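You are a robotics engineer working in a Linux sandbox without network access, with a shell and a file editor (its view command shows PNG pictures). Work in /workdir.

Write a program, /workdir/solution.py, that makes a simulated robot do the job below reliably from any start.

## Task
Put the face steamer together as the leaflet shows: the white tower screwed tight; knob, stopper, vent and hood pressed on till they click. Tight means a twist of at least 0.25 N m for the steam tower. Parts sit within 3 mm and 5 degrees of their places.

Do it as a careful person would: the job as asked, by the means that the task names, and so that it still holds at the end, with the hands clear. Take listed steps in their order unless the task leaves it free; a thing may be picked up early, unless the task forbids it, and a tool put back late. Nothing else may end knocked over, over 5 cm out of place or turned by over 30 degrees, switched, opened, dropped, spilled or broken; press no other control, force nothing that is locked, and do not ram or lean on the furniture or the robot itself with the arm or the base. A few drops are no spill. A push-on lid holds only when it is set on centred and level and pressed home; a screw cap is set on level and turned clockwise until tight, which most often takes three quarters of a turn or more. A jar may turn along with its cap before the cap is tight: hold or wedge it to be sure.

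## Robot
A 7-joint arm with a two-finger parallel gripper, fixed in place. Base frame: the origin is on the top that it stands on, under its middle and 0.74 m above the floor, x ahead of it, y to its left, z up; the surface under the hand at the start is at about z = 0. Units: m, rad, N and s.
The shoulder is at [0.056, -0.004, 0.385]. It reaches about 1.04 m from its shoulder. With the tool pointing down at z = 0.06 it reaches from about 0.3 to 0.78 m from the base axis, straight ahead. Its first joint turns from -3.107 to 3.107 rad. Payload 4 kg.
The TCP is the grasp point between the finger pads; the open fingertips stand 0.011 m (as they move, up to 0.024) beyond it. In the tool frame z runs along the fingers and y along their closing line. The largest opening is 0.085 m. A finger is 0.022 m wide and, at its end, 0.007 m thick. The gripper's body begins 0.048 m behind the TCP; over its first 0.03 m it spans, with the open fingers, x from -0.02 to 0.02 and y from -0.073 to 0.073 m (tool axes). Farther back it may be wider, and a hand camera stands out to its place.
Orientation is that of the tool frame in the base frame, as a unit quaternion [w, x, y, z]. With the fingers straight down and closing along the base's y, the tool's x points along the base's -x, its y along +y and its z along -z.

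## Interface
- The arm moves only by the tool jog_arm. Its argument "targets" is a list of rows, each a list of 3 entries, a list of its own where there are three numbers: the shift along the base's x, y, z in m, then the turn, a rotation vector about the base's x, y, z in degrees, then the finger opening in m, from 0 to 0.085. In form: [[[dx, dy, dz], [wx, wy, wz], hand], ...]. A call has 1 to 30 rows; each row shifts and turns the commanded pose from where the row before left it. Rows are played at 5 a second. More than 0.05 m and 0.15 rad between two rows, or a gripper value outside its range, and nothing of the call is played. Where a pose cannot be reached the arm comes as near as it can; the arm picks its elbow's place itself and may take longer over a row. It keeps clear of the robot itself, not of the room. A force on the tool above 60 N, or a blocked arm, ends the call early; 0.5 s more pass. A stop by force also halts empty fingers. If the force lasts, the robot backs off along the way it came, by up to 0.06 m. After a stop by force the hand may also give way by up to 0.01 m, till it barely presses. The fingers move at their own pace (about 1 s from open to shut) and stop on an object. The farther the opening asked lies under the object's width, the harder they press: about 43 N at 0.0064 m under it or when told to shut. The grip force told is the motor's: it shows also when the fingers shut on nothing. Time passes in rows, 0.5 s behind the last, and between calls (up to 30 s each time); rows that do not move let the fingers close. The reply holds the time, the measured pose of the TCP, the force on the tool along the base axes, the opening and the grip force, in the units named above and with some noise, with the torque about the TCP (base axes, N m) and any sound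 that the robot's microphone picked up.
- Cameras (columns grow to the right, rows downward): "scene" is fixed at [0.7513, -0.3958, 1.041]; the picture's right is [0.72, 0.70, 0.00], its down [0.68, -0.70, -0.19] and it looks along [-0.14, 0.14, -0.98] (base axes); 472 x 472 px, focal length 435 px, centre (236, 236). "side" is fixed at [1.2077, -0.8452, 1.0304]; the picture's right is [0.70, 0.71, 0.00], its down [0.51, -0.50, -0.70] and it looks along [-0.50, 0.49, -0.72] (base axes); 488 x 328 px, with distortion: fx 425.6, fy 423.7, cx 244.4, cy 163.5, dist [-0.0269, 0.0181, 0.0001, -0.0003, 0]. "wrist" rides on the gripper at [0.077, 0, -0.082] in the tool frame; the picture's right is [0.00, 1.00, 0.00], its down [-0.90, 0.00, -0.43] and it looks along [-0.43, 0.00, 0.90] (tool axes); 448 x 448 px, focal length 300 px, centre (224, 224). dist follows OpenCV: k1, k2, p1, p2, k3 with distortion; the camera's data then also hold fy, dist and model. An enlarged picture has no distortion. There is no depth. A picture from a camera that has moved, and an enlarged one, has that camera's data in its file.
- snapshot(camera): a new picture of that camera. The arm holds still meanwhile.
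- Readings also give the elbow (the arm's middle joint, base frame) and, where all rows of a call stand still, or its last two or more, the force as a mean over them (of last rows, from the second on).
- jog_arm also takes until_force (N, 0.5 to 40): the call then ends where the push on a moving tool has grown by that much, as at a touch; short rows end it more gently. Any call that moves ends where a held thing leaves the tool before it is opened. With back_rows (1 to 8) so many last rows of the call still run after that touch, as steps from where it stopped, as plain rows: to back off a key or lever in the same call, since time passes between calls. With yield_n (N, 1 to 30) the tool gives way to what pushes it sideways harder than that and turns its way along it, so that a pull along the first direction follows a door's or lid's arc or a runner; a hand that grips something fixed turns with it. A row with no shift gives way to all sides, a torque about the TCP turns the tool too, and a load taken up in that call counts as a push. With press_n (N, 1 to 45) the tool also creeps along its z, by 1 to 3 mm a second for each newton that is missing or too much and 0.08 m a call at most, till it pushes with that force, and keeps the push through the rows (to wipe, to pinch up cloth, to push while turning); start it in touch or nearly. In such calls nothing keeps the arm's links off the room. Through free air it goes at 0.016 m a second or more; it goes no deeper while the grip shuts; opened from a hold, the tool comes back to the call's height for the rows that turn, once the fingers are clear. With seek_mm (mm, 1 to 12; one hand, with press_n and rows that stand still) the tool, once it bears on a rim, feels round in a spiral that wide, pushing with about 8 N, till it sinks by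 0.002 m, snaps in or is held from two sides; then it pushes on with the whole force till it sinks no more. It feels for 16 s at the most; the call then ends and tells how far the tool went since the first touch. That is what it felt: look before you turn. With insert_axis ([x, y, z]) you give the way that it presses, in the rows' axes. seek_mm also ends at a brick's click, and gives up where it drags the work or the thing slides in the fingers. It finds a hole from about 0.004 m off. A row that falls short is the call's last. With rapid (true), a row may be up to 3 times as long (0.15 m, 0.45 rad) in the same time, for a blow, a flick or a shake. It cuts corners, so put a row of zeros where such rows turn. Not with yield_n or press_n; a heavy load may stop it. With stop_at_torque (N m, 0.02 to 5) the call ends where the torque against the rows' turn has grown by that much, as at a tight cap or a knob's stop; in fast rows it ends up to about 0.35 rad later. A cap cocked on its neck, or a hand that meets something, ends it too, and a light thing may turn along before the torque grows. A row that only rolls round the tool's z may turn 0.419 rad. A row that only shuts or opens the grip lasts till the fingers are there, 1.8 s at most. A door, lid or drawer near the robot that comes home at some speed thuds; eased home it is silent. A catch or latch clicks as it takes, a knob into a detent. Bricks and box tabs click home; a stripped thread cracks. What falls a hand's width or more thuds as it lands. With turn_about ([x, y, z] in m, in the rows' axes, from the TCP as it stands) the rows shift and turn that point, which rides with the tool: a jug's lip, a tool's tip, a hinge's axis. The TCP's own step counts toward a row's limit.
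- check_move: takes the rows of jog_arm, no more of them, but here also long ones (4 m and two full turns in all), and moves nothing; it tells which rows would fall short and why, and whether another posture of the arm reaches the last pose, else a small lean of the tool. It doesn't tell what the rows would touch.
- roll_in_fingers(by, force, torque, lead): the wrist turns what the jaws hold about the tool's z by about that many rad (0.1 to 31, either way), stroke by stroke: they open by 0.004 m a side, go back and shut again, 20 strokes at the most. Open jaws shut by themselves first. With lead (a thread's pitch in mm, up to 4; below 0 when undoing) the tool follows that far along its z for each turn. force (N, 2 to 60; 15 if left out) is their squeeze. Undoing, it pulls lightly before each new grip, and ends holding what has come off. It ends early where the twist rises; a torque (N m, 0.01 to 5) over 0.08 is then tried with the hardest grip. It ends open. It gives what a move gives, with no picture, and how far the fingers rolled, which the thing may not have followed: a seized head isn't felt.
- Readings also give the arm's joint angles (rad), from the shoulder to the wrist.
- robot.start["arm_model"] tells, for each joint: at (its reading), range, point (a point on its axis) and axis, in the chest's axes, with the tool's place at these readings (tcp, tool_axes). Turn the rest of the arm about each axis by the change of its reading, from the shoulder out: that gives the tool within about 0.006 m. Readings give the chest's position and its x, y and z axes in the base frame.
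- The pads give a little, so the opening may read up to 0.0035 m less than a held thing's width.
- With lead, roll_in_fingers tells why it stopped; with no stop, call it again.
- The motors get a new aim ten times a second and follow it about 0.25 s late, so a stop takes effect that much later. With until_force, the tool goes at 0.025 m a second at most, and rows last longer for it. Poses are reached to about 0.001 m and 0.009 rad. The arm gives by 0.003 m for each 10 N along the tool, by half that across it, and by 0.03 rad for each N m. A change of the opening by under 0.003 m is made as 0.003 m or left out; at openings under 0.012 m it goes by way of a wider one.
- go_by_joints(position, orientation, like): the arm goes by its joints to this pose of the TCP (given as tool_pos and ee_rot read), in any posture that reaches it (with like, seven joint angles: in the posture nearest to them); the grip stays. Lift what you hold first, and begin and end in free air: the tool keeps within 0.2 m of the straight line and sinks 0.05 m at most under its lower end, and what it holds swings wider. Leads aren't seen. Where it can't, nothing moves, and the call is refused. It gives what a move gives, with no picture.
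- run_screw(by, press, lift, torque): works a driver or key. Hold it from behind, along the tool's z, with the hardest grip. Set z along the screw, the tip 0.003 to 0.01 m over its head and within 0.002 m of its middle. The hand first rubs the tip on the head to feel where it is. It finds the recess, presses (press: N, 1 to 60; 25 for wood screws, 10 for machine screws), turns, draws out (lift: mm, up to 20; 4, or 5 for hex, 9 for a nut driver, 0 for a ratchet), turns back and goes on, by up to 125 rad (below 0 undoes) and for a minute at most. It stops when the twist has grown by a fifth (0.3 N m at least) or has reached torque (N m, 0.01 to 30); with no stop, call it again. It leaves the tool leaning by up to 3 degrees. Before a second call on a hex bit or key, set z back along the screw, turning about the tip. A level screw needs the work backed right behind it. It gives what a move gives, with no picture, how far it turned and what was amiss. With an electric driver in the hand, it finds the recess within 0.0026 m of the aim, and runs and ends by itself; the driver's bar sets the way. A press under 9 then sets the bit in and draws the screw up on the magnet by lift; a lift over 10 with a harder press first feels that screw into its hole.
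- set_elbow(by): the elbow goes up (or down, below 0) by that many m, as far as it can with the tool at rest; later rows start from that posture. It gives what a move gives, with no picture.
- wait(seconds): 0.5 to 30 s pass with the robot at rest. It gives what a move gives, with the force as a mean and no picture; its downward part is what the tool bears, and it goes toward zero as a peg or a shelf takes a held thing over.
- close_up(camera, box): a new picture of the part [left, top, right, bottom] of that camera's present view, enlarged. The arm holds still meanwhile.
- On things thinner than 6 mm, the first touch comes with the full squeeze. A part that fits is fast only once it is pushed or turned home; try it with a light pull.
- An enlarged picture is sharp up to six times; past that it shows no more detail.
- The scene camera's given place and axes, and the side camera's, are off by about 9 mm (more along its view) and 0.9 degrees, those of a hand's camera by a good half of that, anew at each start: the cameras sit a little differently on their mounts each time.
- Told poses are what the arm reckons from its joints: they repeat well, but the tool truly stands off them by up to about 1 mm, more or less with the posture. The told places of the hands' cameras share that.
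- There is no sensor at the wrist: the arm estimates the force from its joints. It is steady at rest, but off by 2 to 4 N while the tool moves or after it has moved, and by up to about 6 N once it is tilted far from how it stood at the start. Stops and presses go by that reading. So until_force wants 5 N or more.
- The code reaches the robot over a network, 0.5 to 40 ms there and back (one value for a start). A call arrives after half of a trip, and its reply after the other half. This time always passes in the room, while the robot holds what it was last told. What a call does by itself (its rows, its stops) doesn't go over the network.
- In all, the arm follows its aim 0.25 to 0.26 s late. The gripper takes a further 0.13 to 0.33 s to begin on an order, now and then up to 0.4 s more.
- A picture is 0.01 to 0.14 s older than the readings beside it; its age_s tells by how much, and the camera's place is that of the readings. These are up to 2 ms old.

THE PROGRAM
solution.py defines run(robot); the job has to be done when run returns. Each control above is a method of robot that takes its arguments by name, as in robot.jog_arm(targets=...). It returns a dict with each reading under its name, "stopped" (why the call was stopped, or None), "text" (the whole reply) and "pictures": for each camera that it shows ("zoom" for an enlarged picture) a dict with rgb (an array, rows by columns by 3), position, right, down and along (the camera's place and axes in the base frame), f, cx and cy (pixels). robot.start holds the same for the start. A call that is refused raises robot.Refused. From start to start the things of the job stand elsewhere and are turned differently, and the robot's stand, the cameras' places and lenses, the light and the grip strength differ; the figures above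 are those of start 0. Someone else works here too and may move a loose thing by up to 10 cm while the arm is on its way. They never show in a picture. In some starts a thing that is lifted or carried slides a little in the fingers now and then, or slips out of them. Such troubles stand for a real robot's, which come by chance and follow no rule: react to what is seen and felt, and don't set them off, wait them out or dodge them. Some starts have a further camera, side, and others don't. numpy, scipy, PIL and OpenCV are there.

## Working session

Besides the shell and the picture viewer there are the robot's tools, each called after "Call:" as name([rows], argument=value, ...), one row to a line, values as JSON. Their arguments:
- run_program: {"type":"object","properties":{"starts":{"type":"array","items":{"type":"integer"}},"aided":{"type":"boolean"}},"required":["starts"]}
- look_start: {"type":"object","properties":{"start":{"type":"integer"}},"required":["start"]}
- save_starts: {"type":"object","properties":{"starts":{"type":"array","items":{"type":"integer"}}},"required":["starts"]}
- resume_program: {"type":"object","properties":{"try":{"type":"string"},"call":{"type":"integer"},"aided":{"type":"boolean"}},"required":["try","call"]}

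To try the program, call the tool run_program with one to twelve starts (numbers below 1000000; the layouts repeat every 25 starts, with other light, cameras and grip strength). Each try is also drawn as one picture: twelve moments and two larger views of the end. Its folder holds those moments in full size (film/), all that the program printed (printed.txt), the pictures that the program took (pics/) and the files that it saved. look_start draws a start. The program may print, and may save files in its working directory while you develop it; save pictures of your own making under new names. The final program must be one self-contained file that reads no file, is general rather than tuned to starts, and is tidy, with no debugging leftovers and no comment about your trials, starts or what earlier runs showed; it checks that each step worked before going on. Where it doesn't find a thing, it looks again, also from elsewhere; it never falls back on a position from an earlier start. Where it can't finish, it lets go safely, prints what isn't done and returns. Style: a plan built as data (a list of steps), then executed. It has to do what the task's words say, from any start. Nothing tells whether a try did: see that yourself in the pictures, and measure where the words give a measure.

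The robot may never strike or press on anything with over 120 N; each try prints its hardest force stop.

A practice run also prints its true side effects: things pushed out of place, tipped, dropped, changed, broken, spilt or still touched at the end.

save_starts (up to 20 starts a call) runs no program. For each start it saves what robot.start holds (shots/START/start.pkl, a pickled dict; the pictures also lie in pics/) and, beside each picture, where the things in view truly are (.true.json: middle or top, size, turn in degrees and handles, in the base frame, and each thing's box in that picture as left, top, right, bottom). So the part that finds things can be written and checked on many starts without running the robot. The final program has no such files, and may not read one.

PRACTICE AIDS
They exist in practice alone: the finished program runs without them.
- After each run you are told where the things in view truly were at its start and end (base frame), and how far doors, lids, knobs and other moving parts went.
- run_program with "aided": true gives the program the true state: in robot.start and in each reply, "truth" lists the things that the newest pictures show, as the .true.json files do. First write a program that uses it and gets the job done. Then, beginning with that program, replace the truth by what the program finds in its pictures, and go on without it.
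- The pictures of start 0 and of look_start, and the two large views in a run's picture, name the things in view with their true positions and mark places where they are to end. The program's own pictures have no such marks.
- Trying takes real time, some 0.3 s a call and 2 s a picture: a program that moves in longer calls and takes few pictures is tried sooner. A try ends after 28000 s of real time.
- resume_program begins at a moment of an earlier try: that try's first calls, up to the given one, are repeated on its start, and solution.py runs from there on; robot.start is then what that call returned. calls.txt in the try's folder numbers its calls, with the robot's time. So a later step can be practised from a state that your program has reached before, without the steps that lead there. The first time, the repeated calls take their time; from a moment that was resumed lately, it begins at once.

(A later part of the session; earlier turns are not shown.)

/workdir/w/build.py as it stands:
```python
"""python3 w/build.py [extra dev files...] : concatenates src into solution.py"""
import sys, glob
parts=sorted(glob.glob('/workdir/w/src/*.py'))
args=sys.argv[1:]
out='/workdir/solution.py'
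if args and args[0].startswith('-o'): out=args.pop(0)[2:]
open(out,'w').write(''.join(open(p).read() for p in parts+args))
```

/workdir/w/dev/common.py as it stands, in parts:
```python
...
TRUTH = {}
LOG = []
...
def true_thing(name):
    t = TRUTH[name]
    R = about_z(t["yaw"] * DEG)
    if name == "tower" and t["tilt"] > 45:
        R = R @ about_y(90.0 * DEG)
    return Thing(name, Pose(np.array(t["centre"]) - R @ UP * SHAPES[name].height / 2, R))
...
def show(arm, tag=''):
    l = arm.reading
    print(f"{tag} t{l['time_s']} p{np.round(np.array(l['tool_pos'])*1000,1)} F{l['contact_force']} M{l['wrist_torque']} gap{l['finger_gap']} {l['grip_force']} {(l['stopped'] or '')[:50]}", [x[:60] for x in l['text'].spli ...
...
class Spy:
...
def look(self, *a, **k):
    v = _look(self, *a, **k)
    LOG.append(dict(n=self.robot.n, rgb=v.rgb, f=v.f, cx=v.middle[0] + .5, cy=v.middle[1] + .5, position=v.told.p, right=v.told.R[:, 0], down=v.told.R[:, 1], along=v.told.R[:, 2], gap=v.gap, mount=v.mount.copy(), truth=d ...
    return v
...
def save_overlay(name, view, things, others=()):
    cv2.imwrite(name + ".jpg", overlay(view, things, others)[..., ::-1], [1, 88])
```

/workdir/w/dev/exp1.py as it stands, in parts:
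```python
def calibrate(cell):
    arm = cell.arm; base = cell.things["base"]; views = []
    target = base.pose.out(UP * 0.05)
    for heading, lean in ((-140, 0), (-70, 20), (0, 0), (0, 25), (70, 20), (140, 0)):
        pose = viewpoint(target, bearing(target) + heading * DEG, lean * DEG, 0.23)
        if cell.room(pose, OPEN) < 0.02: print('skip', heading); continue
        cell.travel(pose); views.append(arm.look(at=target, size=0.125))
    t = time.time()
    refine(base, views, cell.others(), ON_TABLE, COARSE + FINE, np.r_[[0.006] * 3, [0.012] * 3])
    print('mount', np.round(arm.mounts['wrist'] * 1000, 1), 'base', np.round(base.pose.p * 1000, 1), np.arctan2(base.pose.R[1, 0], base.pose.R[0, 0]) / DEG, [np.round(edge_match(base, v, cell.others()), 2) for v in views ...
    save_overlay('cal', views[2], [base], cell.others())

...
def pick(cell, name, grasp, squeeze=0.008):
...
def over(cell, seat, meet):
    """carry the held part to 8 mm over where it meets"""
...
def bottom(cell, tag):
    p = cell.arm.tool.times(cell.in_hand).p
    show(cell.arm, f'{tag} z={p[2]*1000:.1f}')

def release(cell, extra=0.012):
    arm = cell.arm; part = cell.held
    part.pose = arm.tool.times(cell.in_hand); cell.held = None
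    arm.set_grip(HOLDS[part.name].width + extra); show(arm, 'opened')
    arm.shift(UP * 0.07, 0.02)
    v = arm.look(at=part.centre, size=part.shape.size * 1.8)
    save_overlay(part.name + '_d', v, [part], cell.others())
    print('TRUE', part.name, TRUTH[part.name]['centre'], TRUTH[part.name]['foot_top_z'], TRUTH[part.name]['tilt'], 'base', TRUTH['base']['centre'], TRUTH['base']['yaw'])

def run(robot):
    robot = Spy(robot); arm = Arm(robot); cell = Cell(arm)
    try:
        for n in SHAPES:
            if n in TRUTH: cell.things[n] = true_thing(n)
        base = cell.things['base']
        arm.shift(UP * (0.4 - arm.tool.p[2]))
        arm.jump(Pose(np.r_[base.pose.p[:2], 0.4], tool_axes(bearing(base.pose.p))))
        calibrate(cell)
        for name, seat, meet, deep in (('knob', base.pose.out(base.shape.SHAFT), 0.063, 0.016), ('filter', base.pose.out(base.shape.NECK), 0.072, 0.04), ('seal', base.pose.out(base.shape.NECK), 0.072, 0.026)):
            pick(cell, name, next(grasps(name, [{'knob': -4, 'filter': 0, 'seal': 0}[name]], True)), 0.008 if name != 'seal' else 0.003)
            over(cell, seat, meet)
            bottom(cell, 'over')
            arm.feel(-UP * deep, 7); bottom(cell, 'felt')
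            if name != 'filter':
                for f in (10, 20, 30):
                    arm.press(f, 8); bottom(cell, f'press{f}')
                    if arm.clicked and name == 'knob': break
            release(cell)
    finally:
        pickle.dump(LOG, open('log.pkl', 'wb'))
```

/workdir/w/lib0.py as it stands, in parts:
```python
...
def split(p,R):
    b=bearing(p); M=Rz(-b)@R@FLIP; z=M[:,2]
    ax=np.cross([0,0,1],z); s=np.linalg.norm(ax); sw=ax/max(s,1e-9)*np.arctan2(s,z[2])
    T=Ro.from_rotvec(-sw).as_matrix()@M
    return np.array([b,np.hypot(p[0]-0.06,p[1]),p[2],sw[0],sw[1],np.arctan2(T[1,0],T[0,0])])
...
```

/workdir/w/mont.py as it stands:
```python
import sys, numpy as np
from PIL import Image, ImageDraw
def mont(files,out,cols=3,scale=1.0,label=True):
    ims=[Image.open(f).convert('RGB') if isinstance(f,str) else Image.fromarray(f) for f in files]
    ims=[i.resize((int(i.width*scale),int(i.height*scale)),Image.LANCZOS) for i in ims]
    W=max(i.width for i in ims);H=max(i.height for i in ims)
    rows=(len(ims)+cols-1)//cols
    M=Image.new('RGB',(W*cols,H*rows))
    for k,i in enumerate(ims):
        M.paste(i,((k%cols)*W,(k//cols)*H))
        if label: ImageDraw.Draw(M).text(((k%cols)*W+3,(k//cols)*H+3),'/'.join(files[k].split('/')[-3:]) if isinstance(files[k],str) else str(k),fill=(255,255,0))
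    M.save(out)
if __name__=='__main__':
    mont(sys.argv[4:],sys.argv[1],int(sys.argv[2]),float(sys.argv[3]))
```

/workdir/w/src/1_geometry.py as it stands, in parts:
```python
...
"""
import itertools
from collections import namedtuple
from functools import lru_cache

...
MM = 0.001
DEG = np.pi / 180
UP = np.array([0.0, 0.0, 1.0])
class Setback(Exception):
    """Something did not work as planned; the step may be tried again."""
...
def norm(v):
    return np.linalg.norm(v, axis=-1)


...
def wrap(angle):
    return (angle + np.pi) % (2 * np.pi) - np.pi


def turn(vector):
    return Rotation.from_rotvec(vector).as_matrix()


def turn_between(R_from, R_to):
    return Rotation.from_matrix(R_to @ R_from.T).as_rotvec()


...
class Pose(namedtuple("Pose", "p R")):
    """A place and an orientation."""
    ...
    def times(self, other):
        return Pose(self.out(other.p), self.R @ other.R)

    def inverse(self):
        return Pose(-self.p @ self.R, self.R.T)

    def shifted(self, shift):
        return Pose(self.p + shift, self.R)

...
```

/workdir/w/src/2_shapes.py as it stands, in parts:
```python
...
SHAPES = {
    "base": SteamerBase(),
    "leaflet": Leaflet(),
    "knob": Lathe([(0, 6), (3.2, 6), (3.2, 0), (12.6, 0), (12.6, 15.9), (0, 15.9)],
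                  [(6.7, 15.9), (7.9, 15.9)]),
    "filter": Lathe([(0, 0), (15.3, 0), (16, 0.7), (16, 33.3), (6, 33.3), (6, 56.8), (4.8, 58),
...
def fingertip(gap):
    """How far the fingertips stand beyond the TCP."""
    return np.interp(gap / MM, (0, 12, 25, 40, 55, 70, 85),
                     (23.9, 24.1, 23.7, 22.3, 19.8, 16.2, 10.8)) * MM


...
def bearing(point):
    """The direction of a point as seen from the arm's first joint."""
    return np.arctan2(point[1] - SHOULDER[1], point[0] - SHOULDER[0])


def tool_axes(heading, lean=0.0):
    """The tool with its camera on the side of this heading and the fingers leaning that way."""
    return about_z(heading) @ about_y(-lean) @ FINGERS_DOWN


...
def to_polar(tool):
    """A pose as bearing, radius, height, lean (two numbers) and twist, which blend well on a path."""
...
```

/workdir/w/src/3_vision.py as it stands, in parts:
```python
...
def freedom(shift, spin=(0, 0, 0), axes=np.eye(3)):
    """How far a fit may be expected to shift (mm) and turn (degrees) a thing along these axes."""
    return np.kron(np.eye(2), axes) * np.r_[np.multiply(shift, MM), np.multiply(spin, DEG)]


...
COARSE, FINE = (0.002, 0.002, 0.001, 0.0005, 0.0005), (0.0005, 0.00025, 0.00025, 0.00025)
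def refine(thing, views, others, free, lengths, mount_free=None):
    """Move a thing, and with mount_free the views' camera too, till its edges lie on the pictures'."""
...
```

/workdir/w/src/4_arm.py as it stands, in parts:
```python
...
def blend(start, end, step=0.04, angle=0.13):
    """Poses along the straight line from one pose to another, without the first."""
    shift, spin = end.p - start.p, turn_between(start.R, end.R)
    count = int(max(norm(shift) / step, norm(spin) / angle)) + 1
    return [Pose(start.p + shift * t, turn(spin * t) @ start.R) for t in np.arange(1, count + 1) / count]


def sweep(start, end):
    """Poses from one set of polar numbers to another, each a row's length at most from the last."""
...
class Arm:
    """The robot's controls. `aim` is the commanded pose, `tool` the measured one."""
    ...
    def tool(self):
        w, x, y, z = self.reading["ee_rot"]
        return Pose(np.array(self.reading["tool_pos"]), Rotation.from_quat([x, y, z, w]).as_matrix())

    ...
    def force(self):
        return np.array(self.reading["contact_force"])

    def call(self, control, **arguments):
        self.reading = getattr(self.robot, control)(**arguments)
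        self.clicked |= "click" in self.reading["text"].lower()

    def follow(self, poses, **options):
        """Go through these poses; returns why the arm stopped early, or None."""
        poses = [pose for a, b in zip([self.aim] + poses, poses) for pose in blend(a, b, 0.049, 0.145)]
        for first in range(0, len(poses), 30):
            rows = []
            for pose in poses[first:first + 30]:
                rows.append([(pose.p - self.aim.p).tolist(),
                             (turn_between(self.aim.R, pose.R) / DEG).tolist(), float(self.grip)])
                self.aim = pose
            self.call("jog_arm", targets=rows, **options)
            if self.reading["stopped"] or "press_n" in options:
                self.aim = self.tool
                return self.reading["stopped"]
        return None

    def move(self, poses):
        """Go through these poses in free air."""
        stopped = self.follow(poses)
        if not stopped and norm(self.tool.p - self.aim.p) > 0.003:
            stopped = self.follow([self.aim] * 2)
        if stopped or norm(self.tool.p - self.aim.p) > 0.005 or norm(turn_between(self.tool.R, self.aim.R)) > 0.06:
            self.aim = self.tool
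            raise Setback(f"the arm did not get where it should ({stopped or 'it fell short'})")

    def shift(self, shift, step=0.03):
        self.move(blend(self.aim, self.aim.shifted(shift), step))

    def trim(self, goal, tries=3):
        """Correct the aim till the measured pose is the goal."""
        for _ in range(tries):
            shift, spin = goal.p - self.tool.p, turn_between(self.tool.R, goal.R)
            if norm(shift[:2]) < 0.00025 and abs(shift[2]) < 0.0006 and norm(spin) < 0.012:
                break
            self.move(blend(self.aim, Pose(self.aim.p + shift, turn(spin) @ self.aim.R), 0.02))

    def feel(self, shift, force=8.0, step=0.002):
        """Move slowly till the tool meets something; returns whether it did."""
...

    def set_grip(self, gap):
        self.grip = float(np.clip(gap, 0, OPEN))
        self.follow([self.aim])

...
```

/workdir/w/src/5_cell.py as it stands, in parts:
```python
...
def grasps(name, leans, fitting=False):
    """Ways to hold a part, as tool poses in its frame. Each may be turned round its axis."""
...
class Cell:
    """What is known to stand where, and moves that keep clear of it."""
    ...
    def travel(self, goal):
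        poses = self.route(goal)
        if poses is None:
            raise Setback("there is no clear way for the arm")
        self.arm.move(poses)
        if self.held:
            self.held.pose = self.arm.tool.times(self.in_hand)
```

```bash
cd /workdir; python3 - <<'E'
s=open('w/src/4_arm.py').read()
a=s.index("    def call(self, control")
b=s.index("    def set_grip(self")
s=s[:a]+'''    def call(self, control, **arguments):
        self.reading = getattr(self.robot, control)(**arguments)
        self.clicked |= bool(re.search(r"heard:.*(click|snap)", self.reading["text"]))

    def follow(self, poses, **options):
        """Go through these poses; returns why the arm stopped early, or None."""
        poses = [pose for a, b in zip([self.aim] + poses, poses) for pose in blend(a, b, 0.049, 0.145)]
        for first in range(0, len(poses), 30):
            rows = []
            for pose in poses[first:first + 30]:
                rows.append([(pose.p - self.aim.p).tolist(),
                             (turn_between(self.aim.R, pose.R) / DEG).tolist(), float(self.grip)])
                self.aim = pose
            self.call("jog_arm", targets=rows, **options)
            if self.reading["stopped"] or "press_n" in options:
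                self.aim = self.tool
                return self.reading["stopped"]
        return None

    def move(self, poses):
        """Go through these poses in free air."""
        goal, stopped = poses[-1], self.follow(poses)
        for _ in range(3):
            miss = norm(self.tool.p - goal.p) + 0.1 * norm(turn_between(self.tool.R, goal.R))
            if miss < 0.005 and not stopped:
                return
            if stopped or miss > 0.03 or "out of reach" in self.reading["text"]:
                break
            self.aim = self.tool
            stopped = self.follow([goal])
        self.aim = self.tool
        raise Setback(f"the arm did not get where it should ({stopped or 'it fell short'})")

    def shift(self, shift, step=0.03):
        self.move(blend(self.aim, self.aim.shifted(shift), step))

    def trim(self, goal, within=0.0004):
        """Correct the aim till the measured pose is the goal."""
        for _ in range(6):
            shift, spin = goal.p - self.tool.p, turn_between(self.tool.R, goal.R)
            if norm(shift[:2]) < within and abs(shift[2]) < 2 * within and norm(spin) < 0.015:
                break
            spin *= norm(spin) > 0.012
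            self.follow([Pose(self.aim.p + 0.7 * shift, turn(spin) @ self.aim.R)])

    def feel(self, shift, force=8.0, step=0.002):
        """Move slowly till the tool meets something; returns whether it did."""
        return bool(self.follow(blend(self.aim, self.aim.shifted(shift), step), until_force=force))

    def press(self, force, rows=6, **options):
        """Push straight down with this force."""
        return self.follow([self.aim] * rows, press_n=force, insert_axis=[0, 0, -1], **options)

'''+s[b:]
open('w/src/4_arm.py','w').write(s)
s=open('w/src/1_geometry.py').read()
s=s.replace("import itertools\n","import itertools\nimport re\n")
open('w/src/1_geometry.py','w').write(s)
s=open('w/dev/exp1.py').read()
s=s[:s.index("def run(robot):")]
s=s.replace("((-140, 0), (-70, 20), (0, 0), (0, 25), (70, 20), (140, 0))","((-130, 0), (-65, 0), (0, 25), (0, -10), (65, 0), (130, 0))")
s=s.replace("    part.pose = arm.tool.times(cell.in_hand); cell.held = None\n","    arm.press(2, 4); bottom(cell, 'relaxed')\n    part.pose = arm.tool.times(cell.in_hand); cell.held = None\n")
s+='''
def begin(robot):
    robot = Spy(robot); arm = Arm(robot); cell = Cell(arm)
    for n in SHAPES:
        if n in TRUTH: cell.things[n] = true_thing(n)
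    return arm, cell

def home(cell):
    arm = cell.arm; base = cell.things['base']
    arm.shift(UP * (0.26 - arm.tool.p[2]))
    arm.move(blend(arm.aim, Pose(np.r_[base.pose.p[:2], 0.24], arm.aim.R)))
    a = to_polar(arm.aim); q7 = arm.reading['joint angles'][6]; a[5] = q7 + wrap(a[5] - q7)
    arm.move(sweep(a, np.r_[a[:5], np.clip(a[5], -2.2, 2.2)]))

def push_top(cell, part, forces=(15, 25, 35, 44)):
    arm = cell.arm
    top = part.pose.out(UP * part.shape.height)
    arm.set_grip(0)
    goal = Pose(top + UP * (fingertip(0) + 0.004), tool_axes(np.arctan2(arm.aim.R[1, 0], arm.aim.R[0, 0])))
    arm.move(blend(arm.aim, goal, 0.02)); arm.feel(-UP * 0.01, 6); show(arm, 'top')
    for f in forces:
        arm.press(f, 6, yield_n=3); show(arm, f'push{f}')
        if arm.clicked: break
    arm.press(2, 4); arm.shift(UP * 0.05)
    arm.look(at=top, size=0.04)
    print('TRUE', part.name, TRUTH[part.name]['centre'], TRUTH[part.name]['foot_top_z'], TRUTH[part.name]['tilt'])
'''
open('w/dev/exp1.py','w').write(s)
open('w/dev/exp4.py','w').write('''
def run(robot):
    arm, cell = begin(robot)
    try:
        base = cell.things['base']
        home(cell); calibrate(cell)
        for name, seat, meet, deep in (('knob', base.pose.out(base.shape.SHAFT), 0.063, 0.016), ('filter', base.pose.out(base.shape.NECK), 0.072, 0.048), ('seal', base.pose.out(base.shape.NECK), 0.072, 0.026)):
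            pick(cell, name, next(grasps(name, [{'knob': -4, 'filter': 0, 'seal': 0}[name]], True)), 0.008 if name != 'seal' else 0.003)
            over(cell, seat + (np.array([0.002, 0.001, 0]) if name == 'knob' else 0), meet)
            bottom(cell, 'over')
            arm.feel(-UP * deep, 6); bottom(cell, 'felt')
            if name == 'knob':
                arm.press(9, 3, seek_mm=4); bottom(cell, 'seek'); print(arm.reading['text'].split('chest axes')[1])
            if name == 'seal':
                arm.press(8, 6, yield_n=3); bottom(cell, 'press')
            release(cell)
            if name == 'knob' and not arm.clicked: push_top(cell, cell.things[name])
    finally:
        pickle.dump(LOG, open('log.pkl', 'wb'))
''')
E
python3 w/build.py w/dev/common.py w/dev/exp1.py w/dev/exp4.py
```

```text
(no output)
```

Call:
run_program(starts=[8], aided=true)

```text
start 8: the program ran to its end; ended at 127 s after 95 calls; force stops 0; side effects: none; picture: runs/013_start8/film.png
truly, at the start (base frame, m): steamer base middle [0.532, 0.111, 0.036], turned -135.0 degrees; scale filter middle [0.756, 0.123, 0.029], turned 51.0 degrees; teal boiler seal middle [0.594, 0.431, 0.004], turned 135.0 degrees; aroma cup middle [0.589, 0.309, 0.015], turned 42.0 degrees; lemon scent wick middle [0.675, 0.121, 0.018], turned -15.0 degrees; blue water tank middle [0.345, -0.03, 0.046], turned -35.0 degrees; timer knob middle [0.297, 0.067, 0.008], turned 9.0 degrees; steam tower middle [0.667, 0.229, 0.027], turned -103.0 degrees; purple steam vent middle [0.582, -0.001, 0.018], turned -63.0 degrees; steam hood middle [0.401, 0.267, 0.033], turned 41.0 degrees; tank stopper middle [0.322, -0.176, 0.01], turned 154.0 degrees; steamer leaflet middle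 [0.576, -0.251, 0.133], turned -131.0 degrees
truly, at the end (base frame, m): steamer base middle [0.507, 0.18, 0.036], turned -139.0 degrees; scale filter middle [0.582, 0.145, 0.029], turned 40.0 degrees; teal boiler seal middle [0.594, 0.431, 0.004], turned 134.0 degrees; aroma cup middle [0.589, 0.309, 0.015], turned 42.0 degrees; lemon scent wick middle [0.675, 0.121, 0.018], turned -15.0 degrees; blue water tank middle [0.345, -0.03, 0.046], turned -35.0 degrees; timer knob middle [0.469, 0.142, 0.036], turned 148.0 degrees; steam tower middle [0.667, 0.229, 0.027], turned -103.0 degrees; purple steam vent middle [0.582, -0.001, 0.018], turned -63.0 degrees; steam hood middle [0.401, 0.267, 0.033], turned 41.0 degrees; tank stopper middle [0.322, -0.176, 0.01], turned 154.0 degrees; steamer leaflet middle [0.576, -0.251, 0.133], turned -131.0 degrees
31.9  78.9] F[3.2, -0.5, 6.6] M[-0.02, 0.1, 0.0] gap0.0255 55.0  ['the tool went since the first touch: [0.0005, -0.0008, -0.00']
: [[1.0, 0.0, 0.0001], [0.0, 1.0, 0.0], [-0.0001, 0.0, 1.0]]
relaxed z=51.6 t58.0 p[500.1 132.7  79.1] F[1.4, -0.6, 2.4] M[0.21, 0.18, -0.09] gap0.0255 55.1  
opened t59.1 p[499.9 132.8  78. ] F[1.5, -0.6, 0.0] M[0.2, 0.22, -0.03] gap0.0381 0.0  
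TRUE knob [0.469, 0.142, 0.036] [0.028, 0.044] 180 base [0.507, 0.18, 0.036] -139.0
top t64.5 p[500.  132.7  84.1] F[0.1, -1.6, 0.0] M[0.16, 0.04, 0.1] gap0.0 43.5  
push15 t66.2 p[500.6 133.4  75.8] F[-2.7, -0.7, 15.1] M[0.05, 0.06, 0.04] gap0.0 43.7  
push25 t67.9 p[500.4 133.4  75.8] F[-1.8, -0.8, 23.7] M[0.02, 0.01, 0.02] gap0.0 44.2  
push35 t69.6 p[500.2 133.4  75.7] F[-2.4, -1.8, 35.0] M[-0.05, 0.01, 0.02] gap0.0 43.4  
push44 t71.3 p[500.1 133.3  75.7] F[-2.8, -1.7, 44.2] M[-0.08, -0.01, 0.04] gap0.0 44.1  
TRUE knob [0.469, 0.142, 0.036] [0.028, 0.044] 180
filter seen [0.  0.3 0. ] [0.77 0.57]
filter closed t84.0 p[756.8 123.   66.4] F[0.4, -2.0, -0.2] M[0.29, 0.1, 0.13] gap0.0117 36.6  
filter gripped [-0.2 -1.2  0. ] [0.81 0.38]
filter lifted t85.4 p[756.5 123.7 126.7] F[0.7, -1.7, -0.4] M[0.28, 0.03, 0.02] gap0.0117 36.9  
over z=75.7 t93.3 p[568.2 135.4 142.1] F[0.6, -0.5, -2.1] M[0.09, 0.1, 0.05] gap0.0117 37.0  
felt z=28.0 t98.8 p[568.5 136.1  94.4] F[1.1, -0.2, 0.3] M[0.04, 0.15, 0.13] gap0.0117 37.0  
relaxed z=25.5 t100.2 p[568.4 136.1  91.9] F[1.0, -0.4, 0.4] M[0.04, 0.13, 0.12] gap0.0117 37.1  
opened t101.3 p[568.4 136.1  91.8] F[1.0, -0.5, 0.7] M[0.05, 0.15, 0.12] gap0.0244 0.2  
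TRUE filter [0.582, 0.145, 0.029] [0.0, 0.058] 0 base [0.507, 0.18, 0.036] -139.0
seal seen [-0.4 -0.1  0. ] [0.79 1.41]
seal closed t112.4 p[593.5 430.7  21.7] F[1.3, 0.3, 0.1] M[-0.02, 0.24, 0.08] gap0.0513 0.2  
seal gripped [-0.2  0.3  0. ] [0.68 1.28]
seal lifted t113.8 p[593.6 430.4  81.7] F[0.4, -0.5, -0.7] M[0.1, 0.11, 0.04] gap0.0513 0.1  
over z=75.9 t118.1 p[567.5 134.4  97.6] F[0.3, 0.2, -0.5] M[0.04, 0.02, 0.2] gap0.0513 0.1  
felt z=50.9 t121.3 p[567.6 134.3  72.6] F[0.0, -0.7, 1.7] M[0.14, 0.0, 0.17] gap0.0513 0.2  
press z=50.4 t123.0 p[567.7 133.9  72.1] F[-1.9, -1.0, 7.4] M[0.4, 0.04, 0.21] gap0.0517 1.3  
relaxed z=50.6 t124.3 p[567.6 134.   72.3] F[-0.4, -0.6, 2.7] M[0.24, 0.02, 0.15] gap0.0513 0.6  
opened t125.6 p[567.2 134.4  71.8] F[-0.1, -0.9, -0.4] M[0.18, 0.01, 0.05] gap0.0664 0.1  
TRUE seal [0.594, 0.431, 0.004] [0.0, 0.008] 0 base [0.507, 0.18, 0.036] -139.0
```

```bash
cd /workdir; R=runs/013_start8; python3 w/mont.py w/a.png 4 0.5 $R/knob_[bc].jpg $R/filter_[ab].jpg $R/seal_[abc].jpg $R/filter_c.jpg; head -8 $R/printed.txt | cut -c1-250; python3 - <<'E'
import pickle
L=pickle.load(open('/workdir/runs/013_start8/log.pkl','rb'))
for l in L[:10]: print(l['n'], l['truth']['base']['centre'])
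E
grep -v close_up $R/trace.txt | sed -n 1,26p | cut -c1-220
```

```text
mount [ 3.3 -0.5 -9.   1.3 -7.3 -7.2] base [532.2 110.8   0. ] -135.0823475299835 [array([0.8 , 0.89]), array([0.81, 0.88]), array([0.77, 0.87]), array([0.8 , 0.88]), array([0.8 , 0.85]), array([0.75, 0.89])] 0.6970839500427246
knob seen [ 0.1 -0.6  0. ] [0.79 0.81]
knob closed t28.6 p[298.6  66.6  27.6] F[0.7, 0.2, -0.8] M[-0.13, 0.08, 0.07] gap0.0255 54.9  
knob gripped [1.1 0.  0. ] [0.55 0.6 ]
knob lifted t30.0 p[298.1  66.3  88.1] F[-0.2, 1.0, -0.3] M[-0.11, -0.06, 0.0] gap0.0255 55.0  
over z=66.5 t37.4 p[503.1 133.2  94. ] F[1.7, 0.4, -0.5] M[0.06, 0.29, 0.02] gap0.0255 55.2  
felt z=51.8 t39.7 p[502.8 132.7  79.3] F[1.5, -1.2, 2.1] M[0.19, 0.28, 0.11] gap0.0255 55.1  
seek z=51.3 t56.6 p[503.5 131.9  78.9] F[3.2, -0.5, 6.6] M[-0.02, 0.1, 0.0] gap0.0255 55.0  ['the tool went since the first touch: [0.0005, -0.0008, -0.00']
5 [0.532, 0.111, 0.036]
7 [0.532, 0.111, 0.036]
9 [0.532, 0.111, 0.036]
11 [0.532, 0.111, 0.036]
13 [0.532, 0.111, 0.036]
15 [0.532, 0.111, 0.036]
17 [0.507, 0.18, 0.036]
23 [0.507, 0.18, 0.036]
33 [0.507, 0.18, 0.036]
39 [0.507, 0.18, 0.036]
1 jog_arm 2 [  0.    0.  -41.4] 0.085  | t0.9 p[541.5 -46.  259.9] F[1.4, -0.2, -0.6] M[0.05, 0.23, 0.11] g0.0851 0.0 q[ 0.37  0.64  0.76  1.62 -0.48  1.08 -2.62] []
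2 jog_arm 4 [ -9.5 156.4 -20. ] 0.085  | t2.2 p[532.  111.  239.7] F[1.1, -1.0, 0.1] M[0.23, 0.1, 0.04] g0.0851 0.0 q[ 0.7   0.67  0.75  1.64 -0.51  1.04 -2.92] []
3 jog_arm 10 [0. 0. 0.] 0.085  | t4.8 p[532.1 110.4 239.9] F[0.3, -1.2, -0.9] M[0.17, 0.13, 0.03] g0.0851 0.0 q[ 0.51  0.61  0.45  1.64 -0.3   0.97 -1.93] []
4 jog_arm 2 [ -9.9 -19.5 -64.3] 0.085  | t5.7 p[522.4  90.7 175.7] F[0.2, -0.3, -0.7] M[-0.03, -0.02, 0.12] g0.0851 0.1 q[ 0.47  0.69  0.42  1.75 -0.38  0.79 -1.9 ] []
6 jog_arm 10 [23.4  2.3  0. ] 0.085  | t8.2 p[545.4  92.9 175.3] F[0.0, -0.3, 0.4] M[-0.05, 0.01, 0.13] g0.0851 0.1 q[ 0.27  0.7   0.12  1.66 -0.11  0.78 -1.  ] []
8 jog_arm 11 [-45.9   9.6  -2.5] 0.085  | t10.9 p[498.9 102.9 173.5] F[1.7, -1.2, 0.1] M[0.2, 0.13, 0.13] g0.0851 0.0 q[ 0.26  0.52  0.05  2.26  0.31 -0.09 -0.31] []
10 jog_arm 6 [74.6 17.5 -3.2] 0.085  | t12.8 p[573.6 120.  170.5] F[2.4, -1.3, 0.0] M[0.21, 0.32, -0.12] g0.0851 0.1 q[ 0.14  0.88 -0.16  1.3   0.13  1.14 -0.09] []
12 jog_arm 10 [-37.8  11.5   5.7] 0.085  | t15.3 p[535.3 131.1 176.8] F[1.0, -0.2, -2.1] M[0.07, 0.24, 0.04] g0.0851 0.1 q[-0.01  0.75 -0.46  1.64  0.42  0.84  0.76] []
14 jog_arm 10 [-22.   -8.3   0. ] 0.085  | t17.9 p[513.6 124.2 176.9] F[0.3, -0.5, -0.4] M[0.16, 0.05, -0.02] g0.0851 0.1 q[-0.2   0.8  -0.74  1.73  0.68  0.88  1.66] []
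16 jog_arm 18 [-216.6  -56.7  -78.3] 0.0456  | t22.7 p[297.3  66.7  99.2] F[0.3, -0.3, -1.4] M[0.24, 0.08, 0.1] g0.0451 0.1 q[ 0.27  0.64 -0.02  2.45  0.17  0.12 -0.03] []
18 jog_arm 4 [  0.1  -0.6 -70. ] 0.0456  | t24.2 p[296.5  66.9  28.4] F[0.9, -0.2, -0.7] M[-0.05, 0.09, 0.12] g0.0451 0.0 q[ 0.32  0.9   0.04  2.44  0.17 -0.14 -0.03] []
19 jog_arm 1 [ 1.  -0.1 -0.7] 0.0456  | t24.9 p[297.7  66.5  28.7] F[0.5, -0.3, -0.7] M[-0.05, 0.05, 0.07] g0.0451 0.2 q[ 0.31  0.9   0.04  2.44  0.17 -0.13 -0.03] []
20 jog_arm 1 [ 0.2  0.2 -0.9] 0.0456  | t25.6 p[297.7  66.8  27.7] F[0.7, 0.1, -0.8] M[-0.11, 0.09, 0.09] g0.0451 0.1 q[ 0.31  0.91  0.04  2.44  0.17 -0.14 -0.03] []
21 jog_arm 1 [0. 0. 0.] 0.0176  | t27.7 p[298.7  66.7  27.6] F[0.7, 0.2, -0.8] M[-0.14, 0.08, 0.07] g0.0255 55.1 q[ 0.31  0.9   0.04  2.44  0.17 -0.13 -0.03] ['mean force: [0.71, 0.11, -0.78]']
22 jog_arm 2 [0. 0. 0.] 0.0176  | t28.6 p[298.6  66.6  27.6] F[0.7, 0.2, -0.8] M[-0.13, 0.08, 0.07] g0.0255 54.9 q[ 0.31  0.91  0.04  2.44  0.17 -0.13 -0.03] ['mean force: [0.78, 0.19, -0.82]']
24 jog_arm 4 [ 0.  0. 60.] 0.0176  | t30.0 p[298.1  66.3  88.1] F[-0.2, 1.0, -0.3] M[-0.11, -0.06, 0.0] g0.0255 55.0 q[ 0.28  0.68 -0.    2.45  0.17  0.08 -0.03] []
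25 jog_arm 7 [203.6  65.4  34.8] 0.0176  | t32.0 p[501.6 132.1 122.3] F[1.1, -0.4, -0.4] M[-0.01, 0.32, 0.08] g0.0255 55.0 q[ 0.23  0.78 -0.09  1.72  0.09  0.71 -0.1 ] []
26 jog_arm 2 [  0.   0. -26.] 0.0176  | t32.9 p[502.3 132.2  96.2] F[1.6, 0.3, -0.1] M[0.03, 0.29, 0.14] g0.0255 55.1 q[ 0.24  0.84 -0.08  1.73  0.1   0.65 -0.1 ] []
27 jog_arm 1 [ 0.3  0.1 -1.2] 0.0176  | t33.6 p[502.1 132.1  95.3] F[1.5, 0.7, 0.1] M[-0.02, 0.25, 0.14] g0.0255 54.9 q[ 0.24  0.84 -0.08  1.73  0.1   0.65 -0.1 ] []
28 jog_arm 1 [ 0.5  0.2 -0.5] 0.0176  | t34.3 p[502.2 132.1  94.8] F[1.5, 0.4, 0.3] M[0.04, 0.24, 0.11] g0.0255 55.0 q[ 0.24  0.84 -0.08  1.73  0.1   0.65 -0.1 ] []
29 jog_arm 1 [ 0.4  0.2 -0.2] 0.0176  | t35.1 p[502.4 131.9  94.2] F[1.5, 0.5, 0.3] M[0.05, 0.23, 0.1] g0.0255 54.9 q[ 0.24  0.84 -0.08  1.73  0.1   0.65 -0.1 ] []
30 jog_arm 1 [0.3 0.4 0.2] 0.0176  | t35.8 p[503.2 133.1  94.1] F[1.0, 0.0, 0.2] M[0.06, 0.18, 0.04] g0.0255 55.3 q[ 0.24  0.84 -0.08  1.72  0.1   0.65 -0.1 ] []
31 jog_arm 1 [-0.3 -0.5  0.3] 0.0176  | t36.6 p[503.1 132.1  95.2] F[0.9, 0.2, -0.3] M[0.04, 0.19, -0.03] g0.0255 55.2 q[ 0.24  0.84 -0.08  1.72  0.1   0.65 -0.1 ] []
32 jog_arm 1 [-0.2  0.2 -0.5] 0.0176  | t37.4 p[503.1 133.2  94. ] F[1.7, 0.4, -0.5] M[0.06, 0.29, 0.02] g0.0255 55.2 q[ 0.24  0.84 -0.08  1.72  0.1   0.65 -0.1 ] []
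34 jog_arm 9 [  0.   0. -16.] 0.0176 {'until_force': 6} | t39.7 p[502.8 132.7  79.3] F[1.5, -1.2, 2.1] M[0.19, 0.28, 0.11] g0.0255 55.1 q[ 0.24  0.87 -0.08  1.73  0.1   0.62 -0.1 ] []
35 jog_arm 3 [0. 0. 0.] 0.0176 {'press_n': 9, 'insert_axis': [0, 0, -1], 'seek_mm': 4} | t56.6 p[503.5 131.9  78.9] F[3.2, -0.5, 6.6] M[-0.02, 0.1, 0.0] g0.0255 55.0 q[ 0.24  0.87 -0.07  1.74  0.09  0.6  -0.11] ['mean fo
```

View /workdir/w/a.png

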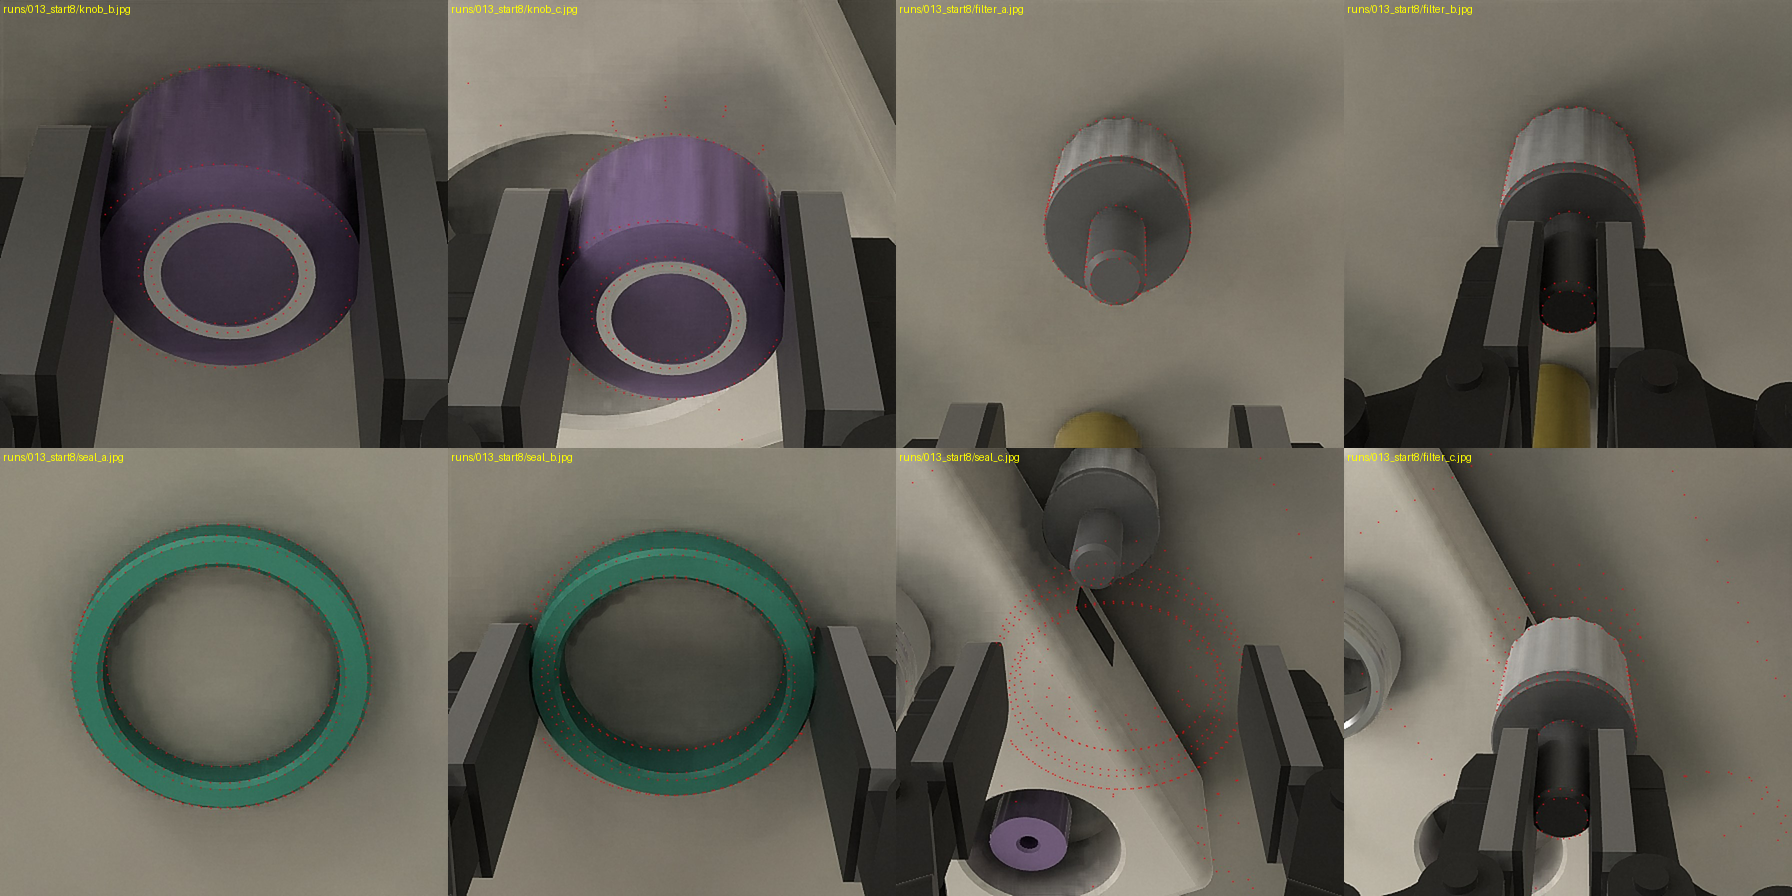

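```bash
cd /workdir; cat > w/dev/exp5.py <<'E'

def run(robot):
    arm, cell = begin(robot)
    try:
        base = cell.things['base']
        home(cell); arm.mounts['wrist'][:] = np.array([3.3, -0.5, -9., 1.3, -7.3, -7.2]) * MM
        part = cell.things['seal']
        R = tool_axes(bearing(part.pose.p))
        def see():
            cell.things['seal'] = part = true_thing('seal')
            arm.grip = 0.07
            cell.travel(Pose(part.pose.p + UP * 0.09, R))
            v = arm.look(at=part.centre, size=0.045)
            cell.things['seal'] = part = true_thing('seal')
            refine(part, [v], [], freedom((10, 10, 0)), COARSE + FINE)
            print('seal', np.round(part.pose.p * 1000, 1), TRUTH['seal']['size'], TRUTH['seal']['tilt'])
            return part
        for k, (gap, off, tip) in enumerate(((0.048, 0, 1.5), (0.043, 0, 1.5), (0.0, 0.0235, 1.5), (0.0, 0.0235, 4))):
            part = see()
            arm.set_grip(0.066 if not off else 0.02)
            tool = Pose(part.pose.p + R[:, 1] * off + UP * (fingertip(gap) + tip * MM), R)
            arm.move(blend(arm.aim, tool, 0.02)); arm.trim(tool, 0.0007)
            arm.set_grip(gap); arm.follow([arm.aim] * 2); show(arm, 'closed')
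            part.pose = part.pose
            save_overlay(f's{k}a', arm.look(at=part.centre, size=0.045), [part])
            ih = arm.tool.inverse().times(part.pose)
            arm.shift(UP * 0.04, 0.02); show(arm, 'lifted'); part.pose = arm.tool.times(ih)
            save_overlay(f's{k}b', arm.look(at=part.centre, size=0.045), [part])
            print(TRUTH['seal'])
            if k == 2:
                arm.look('scene', at=part.centre, size=0.05)
            arm.shift(-UP * 0.04, 0.02); arm.set_grip(0.066 if not off else 0.02); arm.shift(UP * 0.06)
    finally:
        pickle.dump(LOG, open('log.pkl', 'wb'))
E
python3 w/build.py w/dev/common.py w/dev/exp1.py w/dev/exp5.py
```

```text
(no output)
```

Call:
run_program(starts=[8], aided=true)

```text
start 8: the program crashed; ended at 33 s after 30 calls; force stops 0; side effects: steamer seal is still touched; picture: runs/014_start8/film.png
truly, at the start (base frame, m): steamer base middle [0.532, 0.111, 0.036], turned -135.0 degrees; scale filter middle [0.756, 0.123, 0.029], turned 51.0 degrees; teal boiler seal middle [0.594, 0.431, 0.004], turned 135.0 degrees; aroma cup middle [0.589, 0.309, 0.015], turned 42.0 degrees; lemon scent wick middle [0.675, 0.121, 0.018], turned -15.0 degrees; blue water tank middle [0.345, -0.03, 0.046], turned -35.0 degrees; timer knob middle [0.297, 0.067, 0.008], turned 9.0 degrees; steam tower middle [0.667, 0.229, 0.027], turned -103.0 degrees; purple steam vent middle [0.582, -0.001, 0.018], turned -63.0 degrees; steam hood middle [0.401, 0.267, 0.033], turned 41.0 degrees; tank stopper middle [0.322, -0.176, 0.01], turned 154.0 degrees; steamer leaflet middle [0.576, -0.251, 0.133], turned -131.0 degrees
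truly, at the end (base frame, m): steamer base middle [0.532, 0.111, 0.036], turned -135.0 degrees; scale filter middle [0.756, 0.123, 0.029], turned 51.0 degrees; teal boiler seal middle [0.533, 0.386, 0.004], turned 142.0 degrees; aroma cup middle [0.589, 0.309, 0.015], turned 42.0 degrees; lemon scent wick middle [0.675, 0.121, 0.018], turned -15.0 degrees; blue water tank middle [0.345, -0.03, 0.046], turned -35.0 degrees; timer knob middle [0.297, 0.067, 0.008], turned 9.0 degrees; steam tower middle [0.667, 0.229, 0.027], turned -103.0 degrees; purple steam vent middle [0.582, -0.001, 0.018], turned -63.0 degrees; steam hood middle [0.401, 0.267, 0.033], turned 41.0 degrees; fineness ring middle [0.843, 0.521, 0.006], turned -135.0 degrees; flanged bush middle [0.879, 0.599, 0.009], turned -135.0 degrees; mill crank middle [0.941, 0.499, 0.012], turned -135.0 degrees; red spindle cap middle [0.967, 0.419, 0.008], turned -135.0 degrees
seal [593.5 430.9   0. ] [0.054, 0.054, 0.008] 0
closed t14.7 p[593.  430.5  23.2] F[2.2, -1.5, -0.6] M[0.19, 0.31, -0.01] gap0.0484 0.0  
lifted t15.9 p[593.6 430.8  63.1] F[-0.2, -0.6, -2.1] M[0.1, -0.05, -0.06] gap0.0484 0.1  
{'name': 'teal boiler seal', 'centre': [0.535, 0.388, 0.004], 'size': [0.054, 0.054, 0.008], 'yaw': 136.0, 'tilt': 0, 'foot_top_z': [0.0, 0.008]}
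seal [534.3 387.5   0. ] [0.054, 0.054, 0.008] 0
closed t27.8 p[534.1 387.6  22.7] F[1.3, -0.6, -1.2] M[0.04, 0.19, 0.12] gap0.044 2.0  
lifted t28.9 p[533.8 387.3  62.7] F[1.4, 0.8, -0.7] M[-0.05, 0.22, 0.03] gap0.0431 0.1  
{'name': 'teal boiler seal', 'centre': [0.534, 0.386, 0.007], 'size': [0.054, 0.054, 0.008], 'yaw': 140.0, 'tilt': 7, 'foot_top_z': [-0.002, 0.016]}
Traceback (most recent call last):
  File "solution.py", line 961, in run
    arm.shift(-UP * 0.04, 0.02); arm.set_grip(0.066 if not off else 0.02); arm.shift(UP * 0.06)
    ~~~~~~~~~^^^^^^^^^^^^^^^^^^
  File "solution.py", line 648, in shift
    self.move(blend(self.aim, self.aim.shifted(shift), step))
    ~~~~~~~~~^^^^^^^^^^^^^^^^^^^^^^^^^^^^^^^^^^^^^^^^^^^^^^^^
  File "solution.py", line 645, in move
    raise Setback(f"the arm did not get where it should ({stopped or 'it fell short'})")
<run_path>.Setback: the arm did not get where it should (it fell short)
```

```bash
cd /workdir; R=$(ls -d runs/* | tail -1); python3 w/mont.py w/a.png 4 0.5 $R/s?a.jpg $R/s?b.jpg
```

```text
(no output)
```

View /workdir/w/a.png

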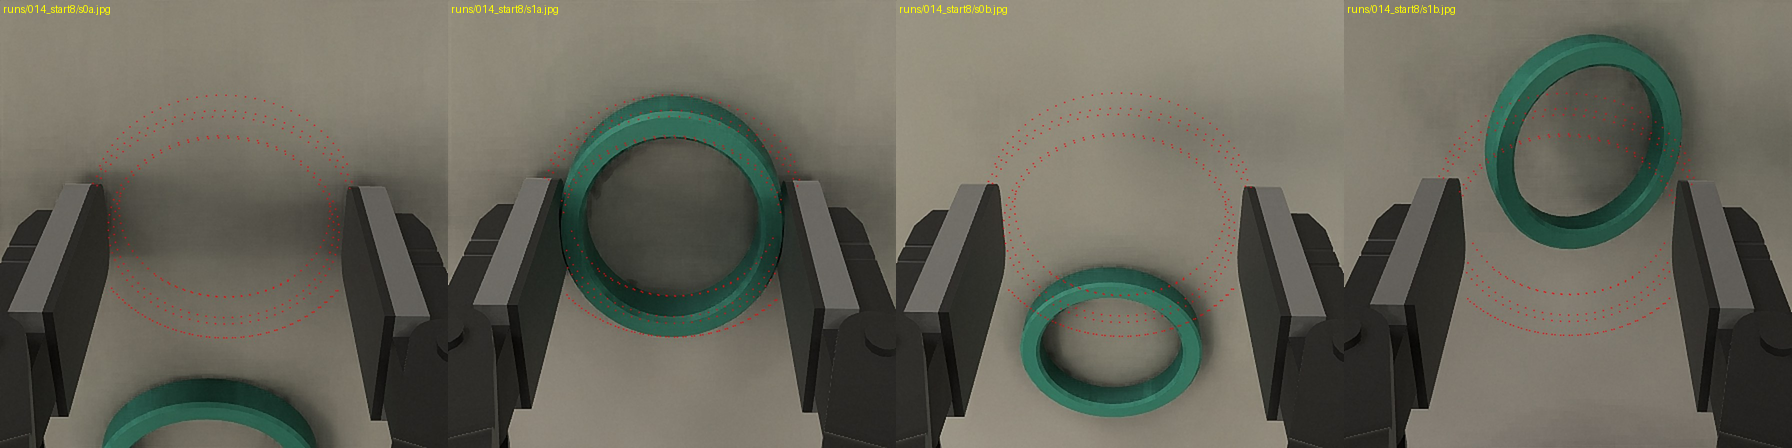

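```bash
cd /workdir; python3 - <<'E'
s=open('w/dev/exp5.py').read()
s=s.replace("((0.048, 0, 1.5), (0.043, 0, 1.5), (0.0, 0.0235, 1.5), (0.0, 0.0235, 4))","((0.0, 0.0235, 1.5), (0.0, 0.0235, 1.5), (0.0, 0.0235, 4), (0.003, 0.0235, 3))")
s=s.replace("            if k == 2:\n                arm.look('scene', at=part.centre, size=0.05)\n","")
s=s.replace("arm.shift(-UP * 0.04, 0.02); arm.set_grip","arm.follow(blend(arm.aim, arm.aim.shifted(-UP * 0.04), 0.02)); arm.set_grip")
open('w/dev/exp5.py','w').write(s)
E
python3 w/build.py w/dev/common.py w/dev/exp1.py w/dev/exp5.py; tail -2 runs/014_start8/trace.txt | cut -c1-400
```

```text
29 jog_arm 1 [ 0.4 -0.2 -7. ] 0.043  | t31.5 p[534.6 387.7  29.4] F[-13.1, -10.1, 37.7] M[-0.56, 0.11, 0.36] g0.0449 9.1 q[ 0.6   1.17 -0.18  1.16  0.22  0.83 -0.14] []
30 jog_arm 1 [-0.1  0.1 -6.8] 0.043  | t32.8 p[534.1 388.1  29.4] F[-16.5, -12.8, 48.1] M[-0.58, 0.43, 0.37] g0.0444 11.4 q[ 0.6   1.17 -0.18  1.17  0.22  0.82 -0.14] []
```

Call:
run_program(starts=[8], aided=true)

```text
start 8: the program ran to its end; ended at 54 s after 51 calls; force stops 0; side effects: none; picture: runs/015_start8/film.png
truly, at the start (base frame, m): steamer base middle [0.532, 0.111, 0.036], turned -135.0 degrees; scale filter middle [0.756, 0.123, 0.029], turned 51.0 degrees; teal boiler seal middle [0.594, 0.431, 0.004], turned 135.0 degrees; aroma cup middle [0.589, 0.309, 0.015], turned 42.0 degrees; lemon scent wick middle [0.675, 0.121, 0.018], turned -15.0 degrees; blue water tank middle [0.345, -0.03, 0.046], turned -35.0 degrees; timer knob middle [0.297, 0.067, 0.008], turned 9.0 degrees; steam tower middle [0.667, 0.229, 0.027], turned -103.0 degrees; purple steam vent middle [0.582, -0.001, 0.018], turned -63.0 degrees;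 steam hood middle [0.401, 0.267, 0.033], turned 41.0 degrees; tank stopper middle [0.322, -0.176, 0.01], turned 154.0 degrees; steamer leaflet middle [0.576, -0.251, 0.133], turned -131.0 degrees
truly, at the end (base frame, m): steamer base middle [0.532, 0.111, 0.036], turned -135.0 degrees; scale filter middle [0.756, 0.123, 0.029], turned 51.0 degrees; teal boiler seal middle [0.594, 0.424, 0.004], turned 142.0 degrees; aroma cup middle [0.589, 0.309, 0.015], turned 42.0 degrees; lemon scent wick middle [0.675, 0.121, 0.018], turned -15.0 degrees; blue water tank middle [0.345, -0.03, 0.046], turned -35.0 degrees; timer knob middle [0.297, 0.067, 0.008], turned 9.0 degrees; steam tower middle [0.667, 0.229, 0.027], turned -103.0 degrees; purple steam vent middle [0.582, -0.001, 0.018], turned -63.0 degrees; steam hood middle [0.401, 0.267, 0.033], turned 41.0 degrees; fineness ring middle [0.843, 0.521, 0.006], turned -135.0 degrees; flanged bush middle [0.879, 0.599, 0.009], turned -135.0 degrees; mill crank middle [0.941, 0.499, 0.012], turned -135.0 degrees; red spindle cap middle [0.967, 0.419, 0.008], turned -135.0 degrees; thumb nut middle [0.928, 0.656, 0.007], turned -135.0 degrees; crank knob middle [1.027, 0.465, 0.019], turned -135.0 degrees
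seal [593.6 430.9   0. ] [0.054, 0.054, 0.008] 0
closed t15.6 p[608.2 412.   26.3] F[1.5, -0.9, 0.1] M[0.16, 0.11, -0.03] gap0.0079 57.2  
lifted t16.8 p[607.8 412.1  66.4] F[-0.7, 0.4, -1.5] M[-0.06, -0.11, -0.06] gap0.0079 57.0  
{'name': 'teal boiler seal', 'centre': [0.593, 0.429, 0.045], 'size': [0.054, 0.054, 0.008], 'yaw': 137.0, 'tilt': 0, 'foot_top_z': [0.041, 0.049]}
seal [593.4 429.    0. ] [0.054, 0.054, 0.008] 0
closed t26.9 p[608.  410.8  26.3] F[0.9, -0.7, -0.3] M[0.06, 0.08, 0.06] gap0.0077 56.0  
lifted t28.0 p[607.4 410.1  66.5] F[0.6, -0.3, -1.4] M[0.05, 0.06, -0.02] gap0.0077 57.0  
{'name': 'teal boiler seal', 'centre': [0.593, 0.427, 0.044], 'size': [0.054, 0.054, 0.008], 'yaw': 140.0, 'tilt': 0, 'foot_top_z': [0.04, 0.048]}
seal [593.1 427.1   0. ] [0.054, 0.054, 0.008] 0
closed t38.0 p[607.4 408.5  28.7] F[0.4, -1.7, -0.7] M[0.25, 0.1, 0.01] gap0.0079 56.9  
lifted t39.0 p[607.2 408.2  68.6] F[1.2, -0.3, -1.5] M[0.12, 0.18, 0.1] gap0.0079 56.9  
{'name': 'teal boiler seal', 'centre': [0.593, 0.425, 0.044], 'size': [0.054, 0.054, 0.008], 'yaw': 142.0, 'tilt': 0, 'foot_top_z': [0.04, 0.048]}
seal [593.5 425.3   0. ] [0.054, 0.054, 0.008] 0
closed t49.5 p[608.5 406.6  27.7] F[0.3, 1.2, -0.1] M[-0.18, -0.05, 0.04] gap0.0079 47.0  
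lifted t50.6 p[608.1 406.6  68. ] F[1.2, -0.7, -2.2] M[0.25, 0.2, 0.01] gap0.0079 47.1  
{'name': 'teal boiler seal', 'centre': [0.594, 0.424, 0.044], 'size': [0.054, 0.054, 0.008], 'yaw': 142.0, 'tilt': 0, 'foot_top_z': [0.04, 0.048]}
```

```bash
cd /workdir; R=$(ls -d runs/* | tail -1); python3 w/mont.py w/a.png 4 0.5 $R/s?a.jpg $R/s?b.jpg
```

```text
(no output)
```

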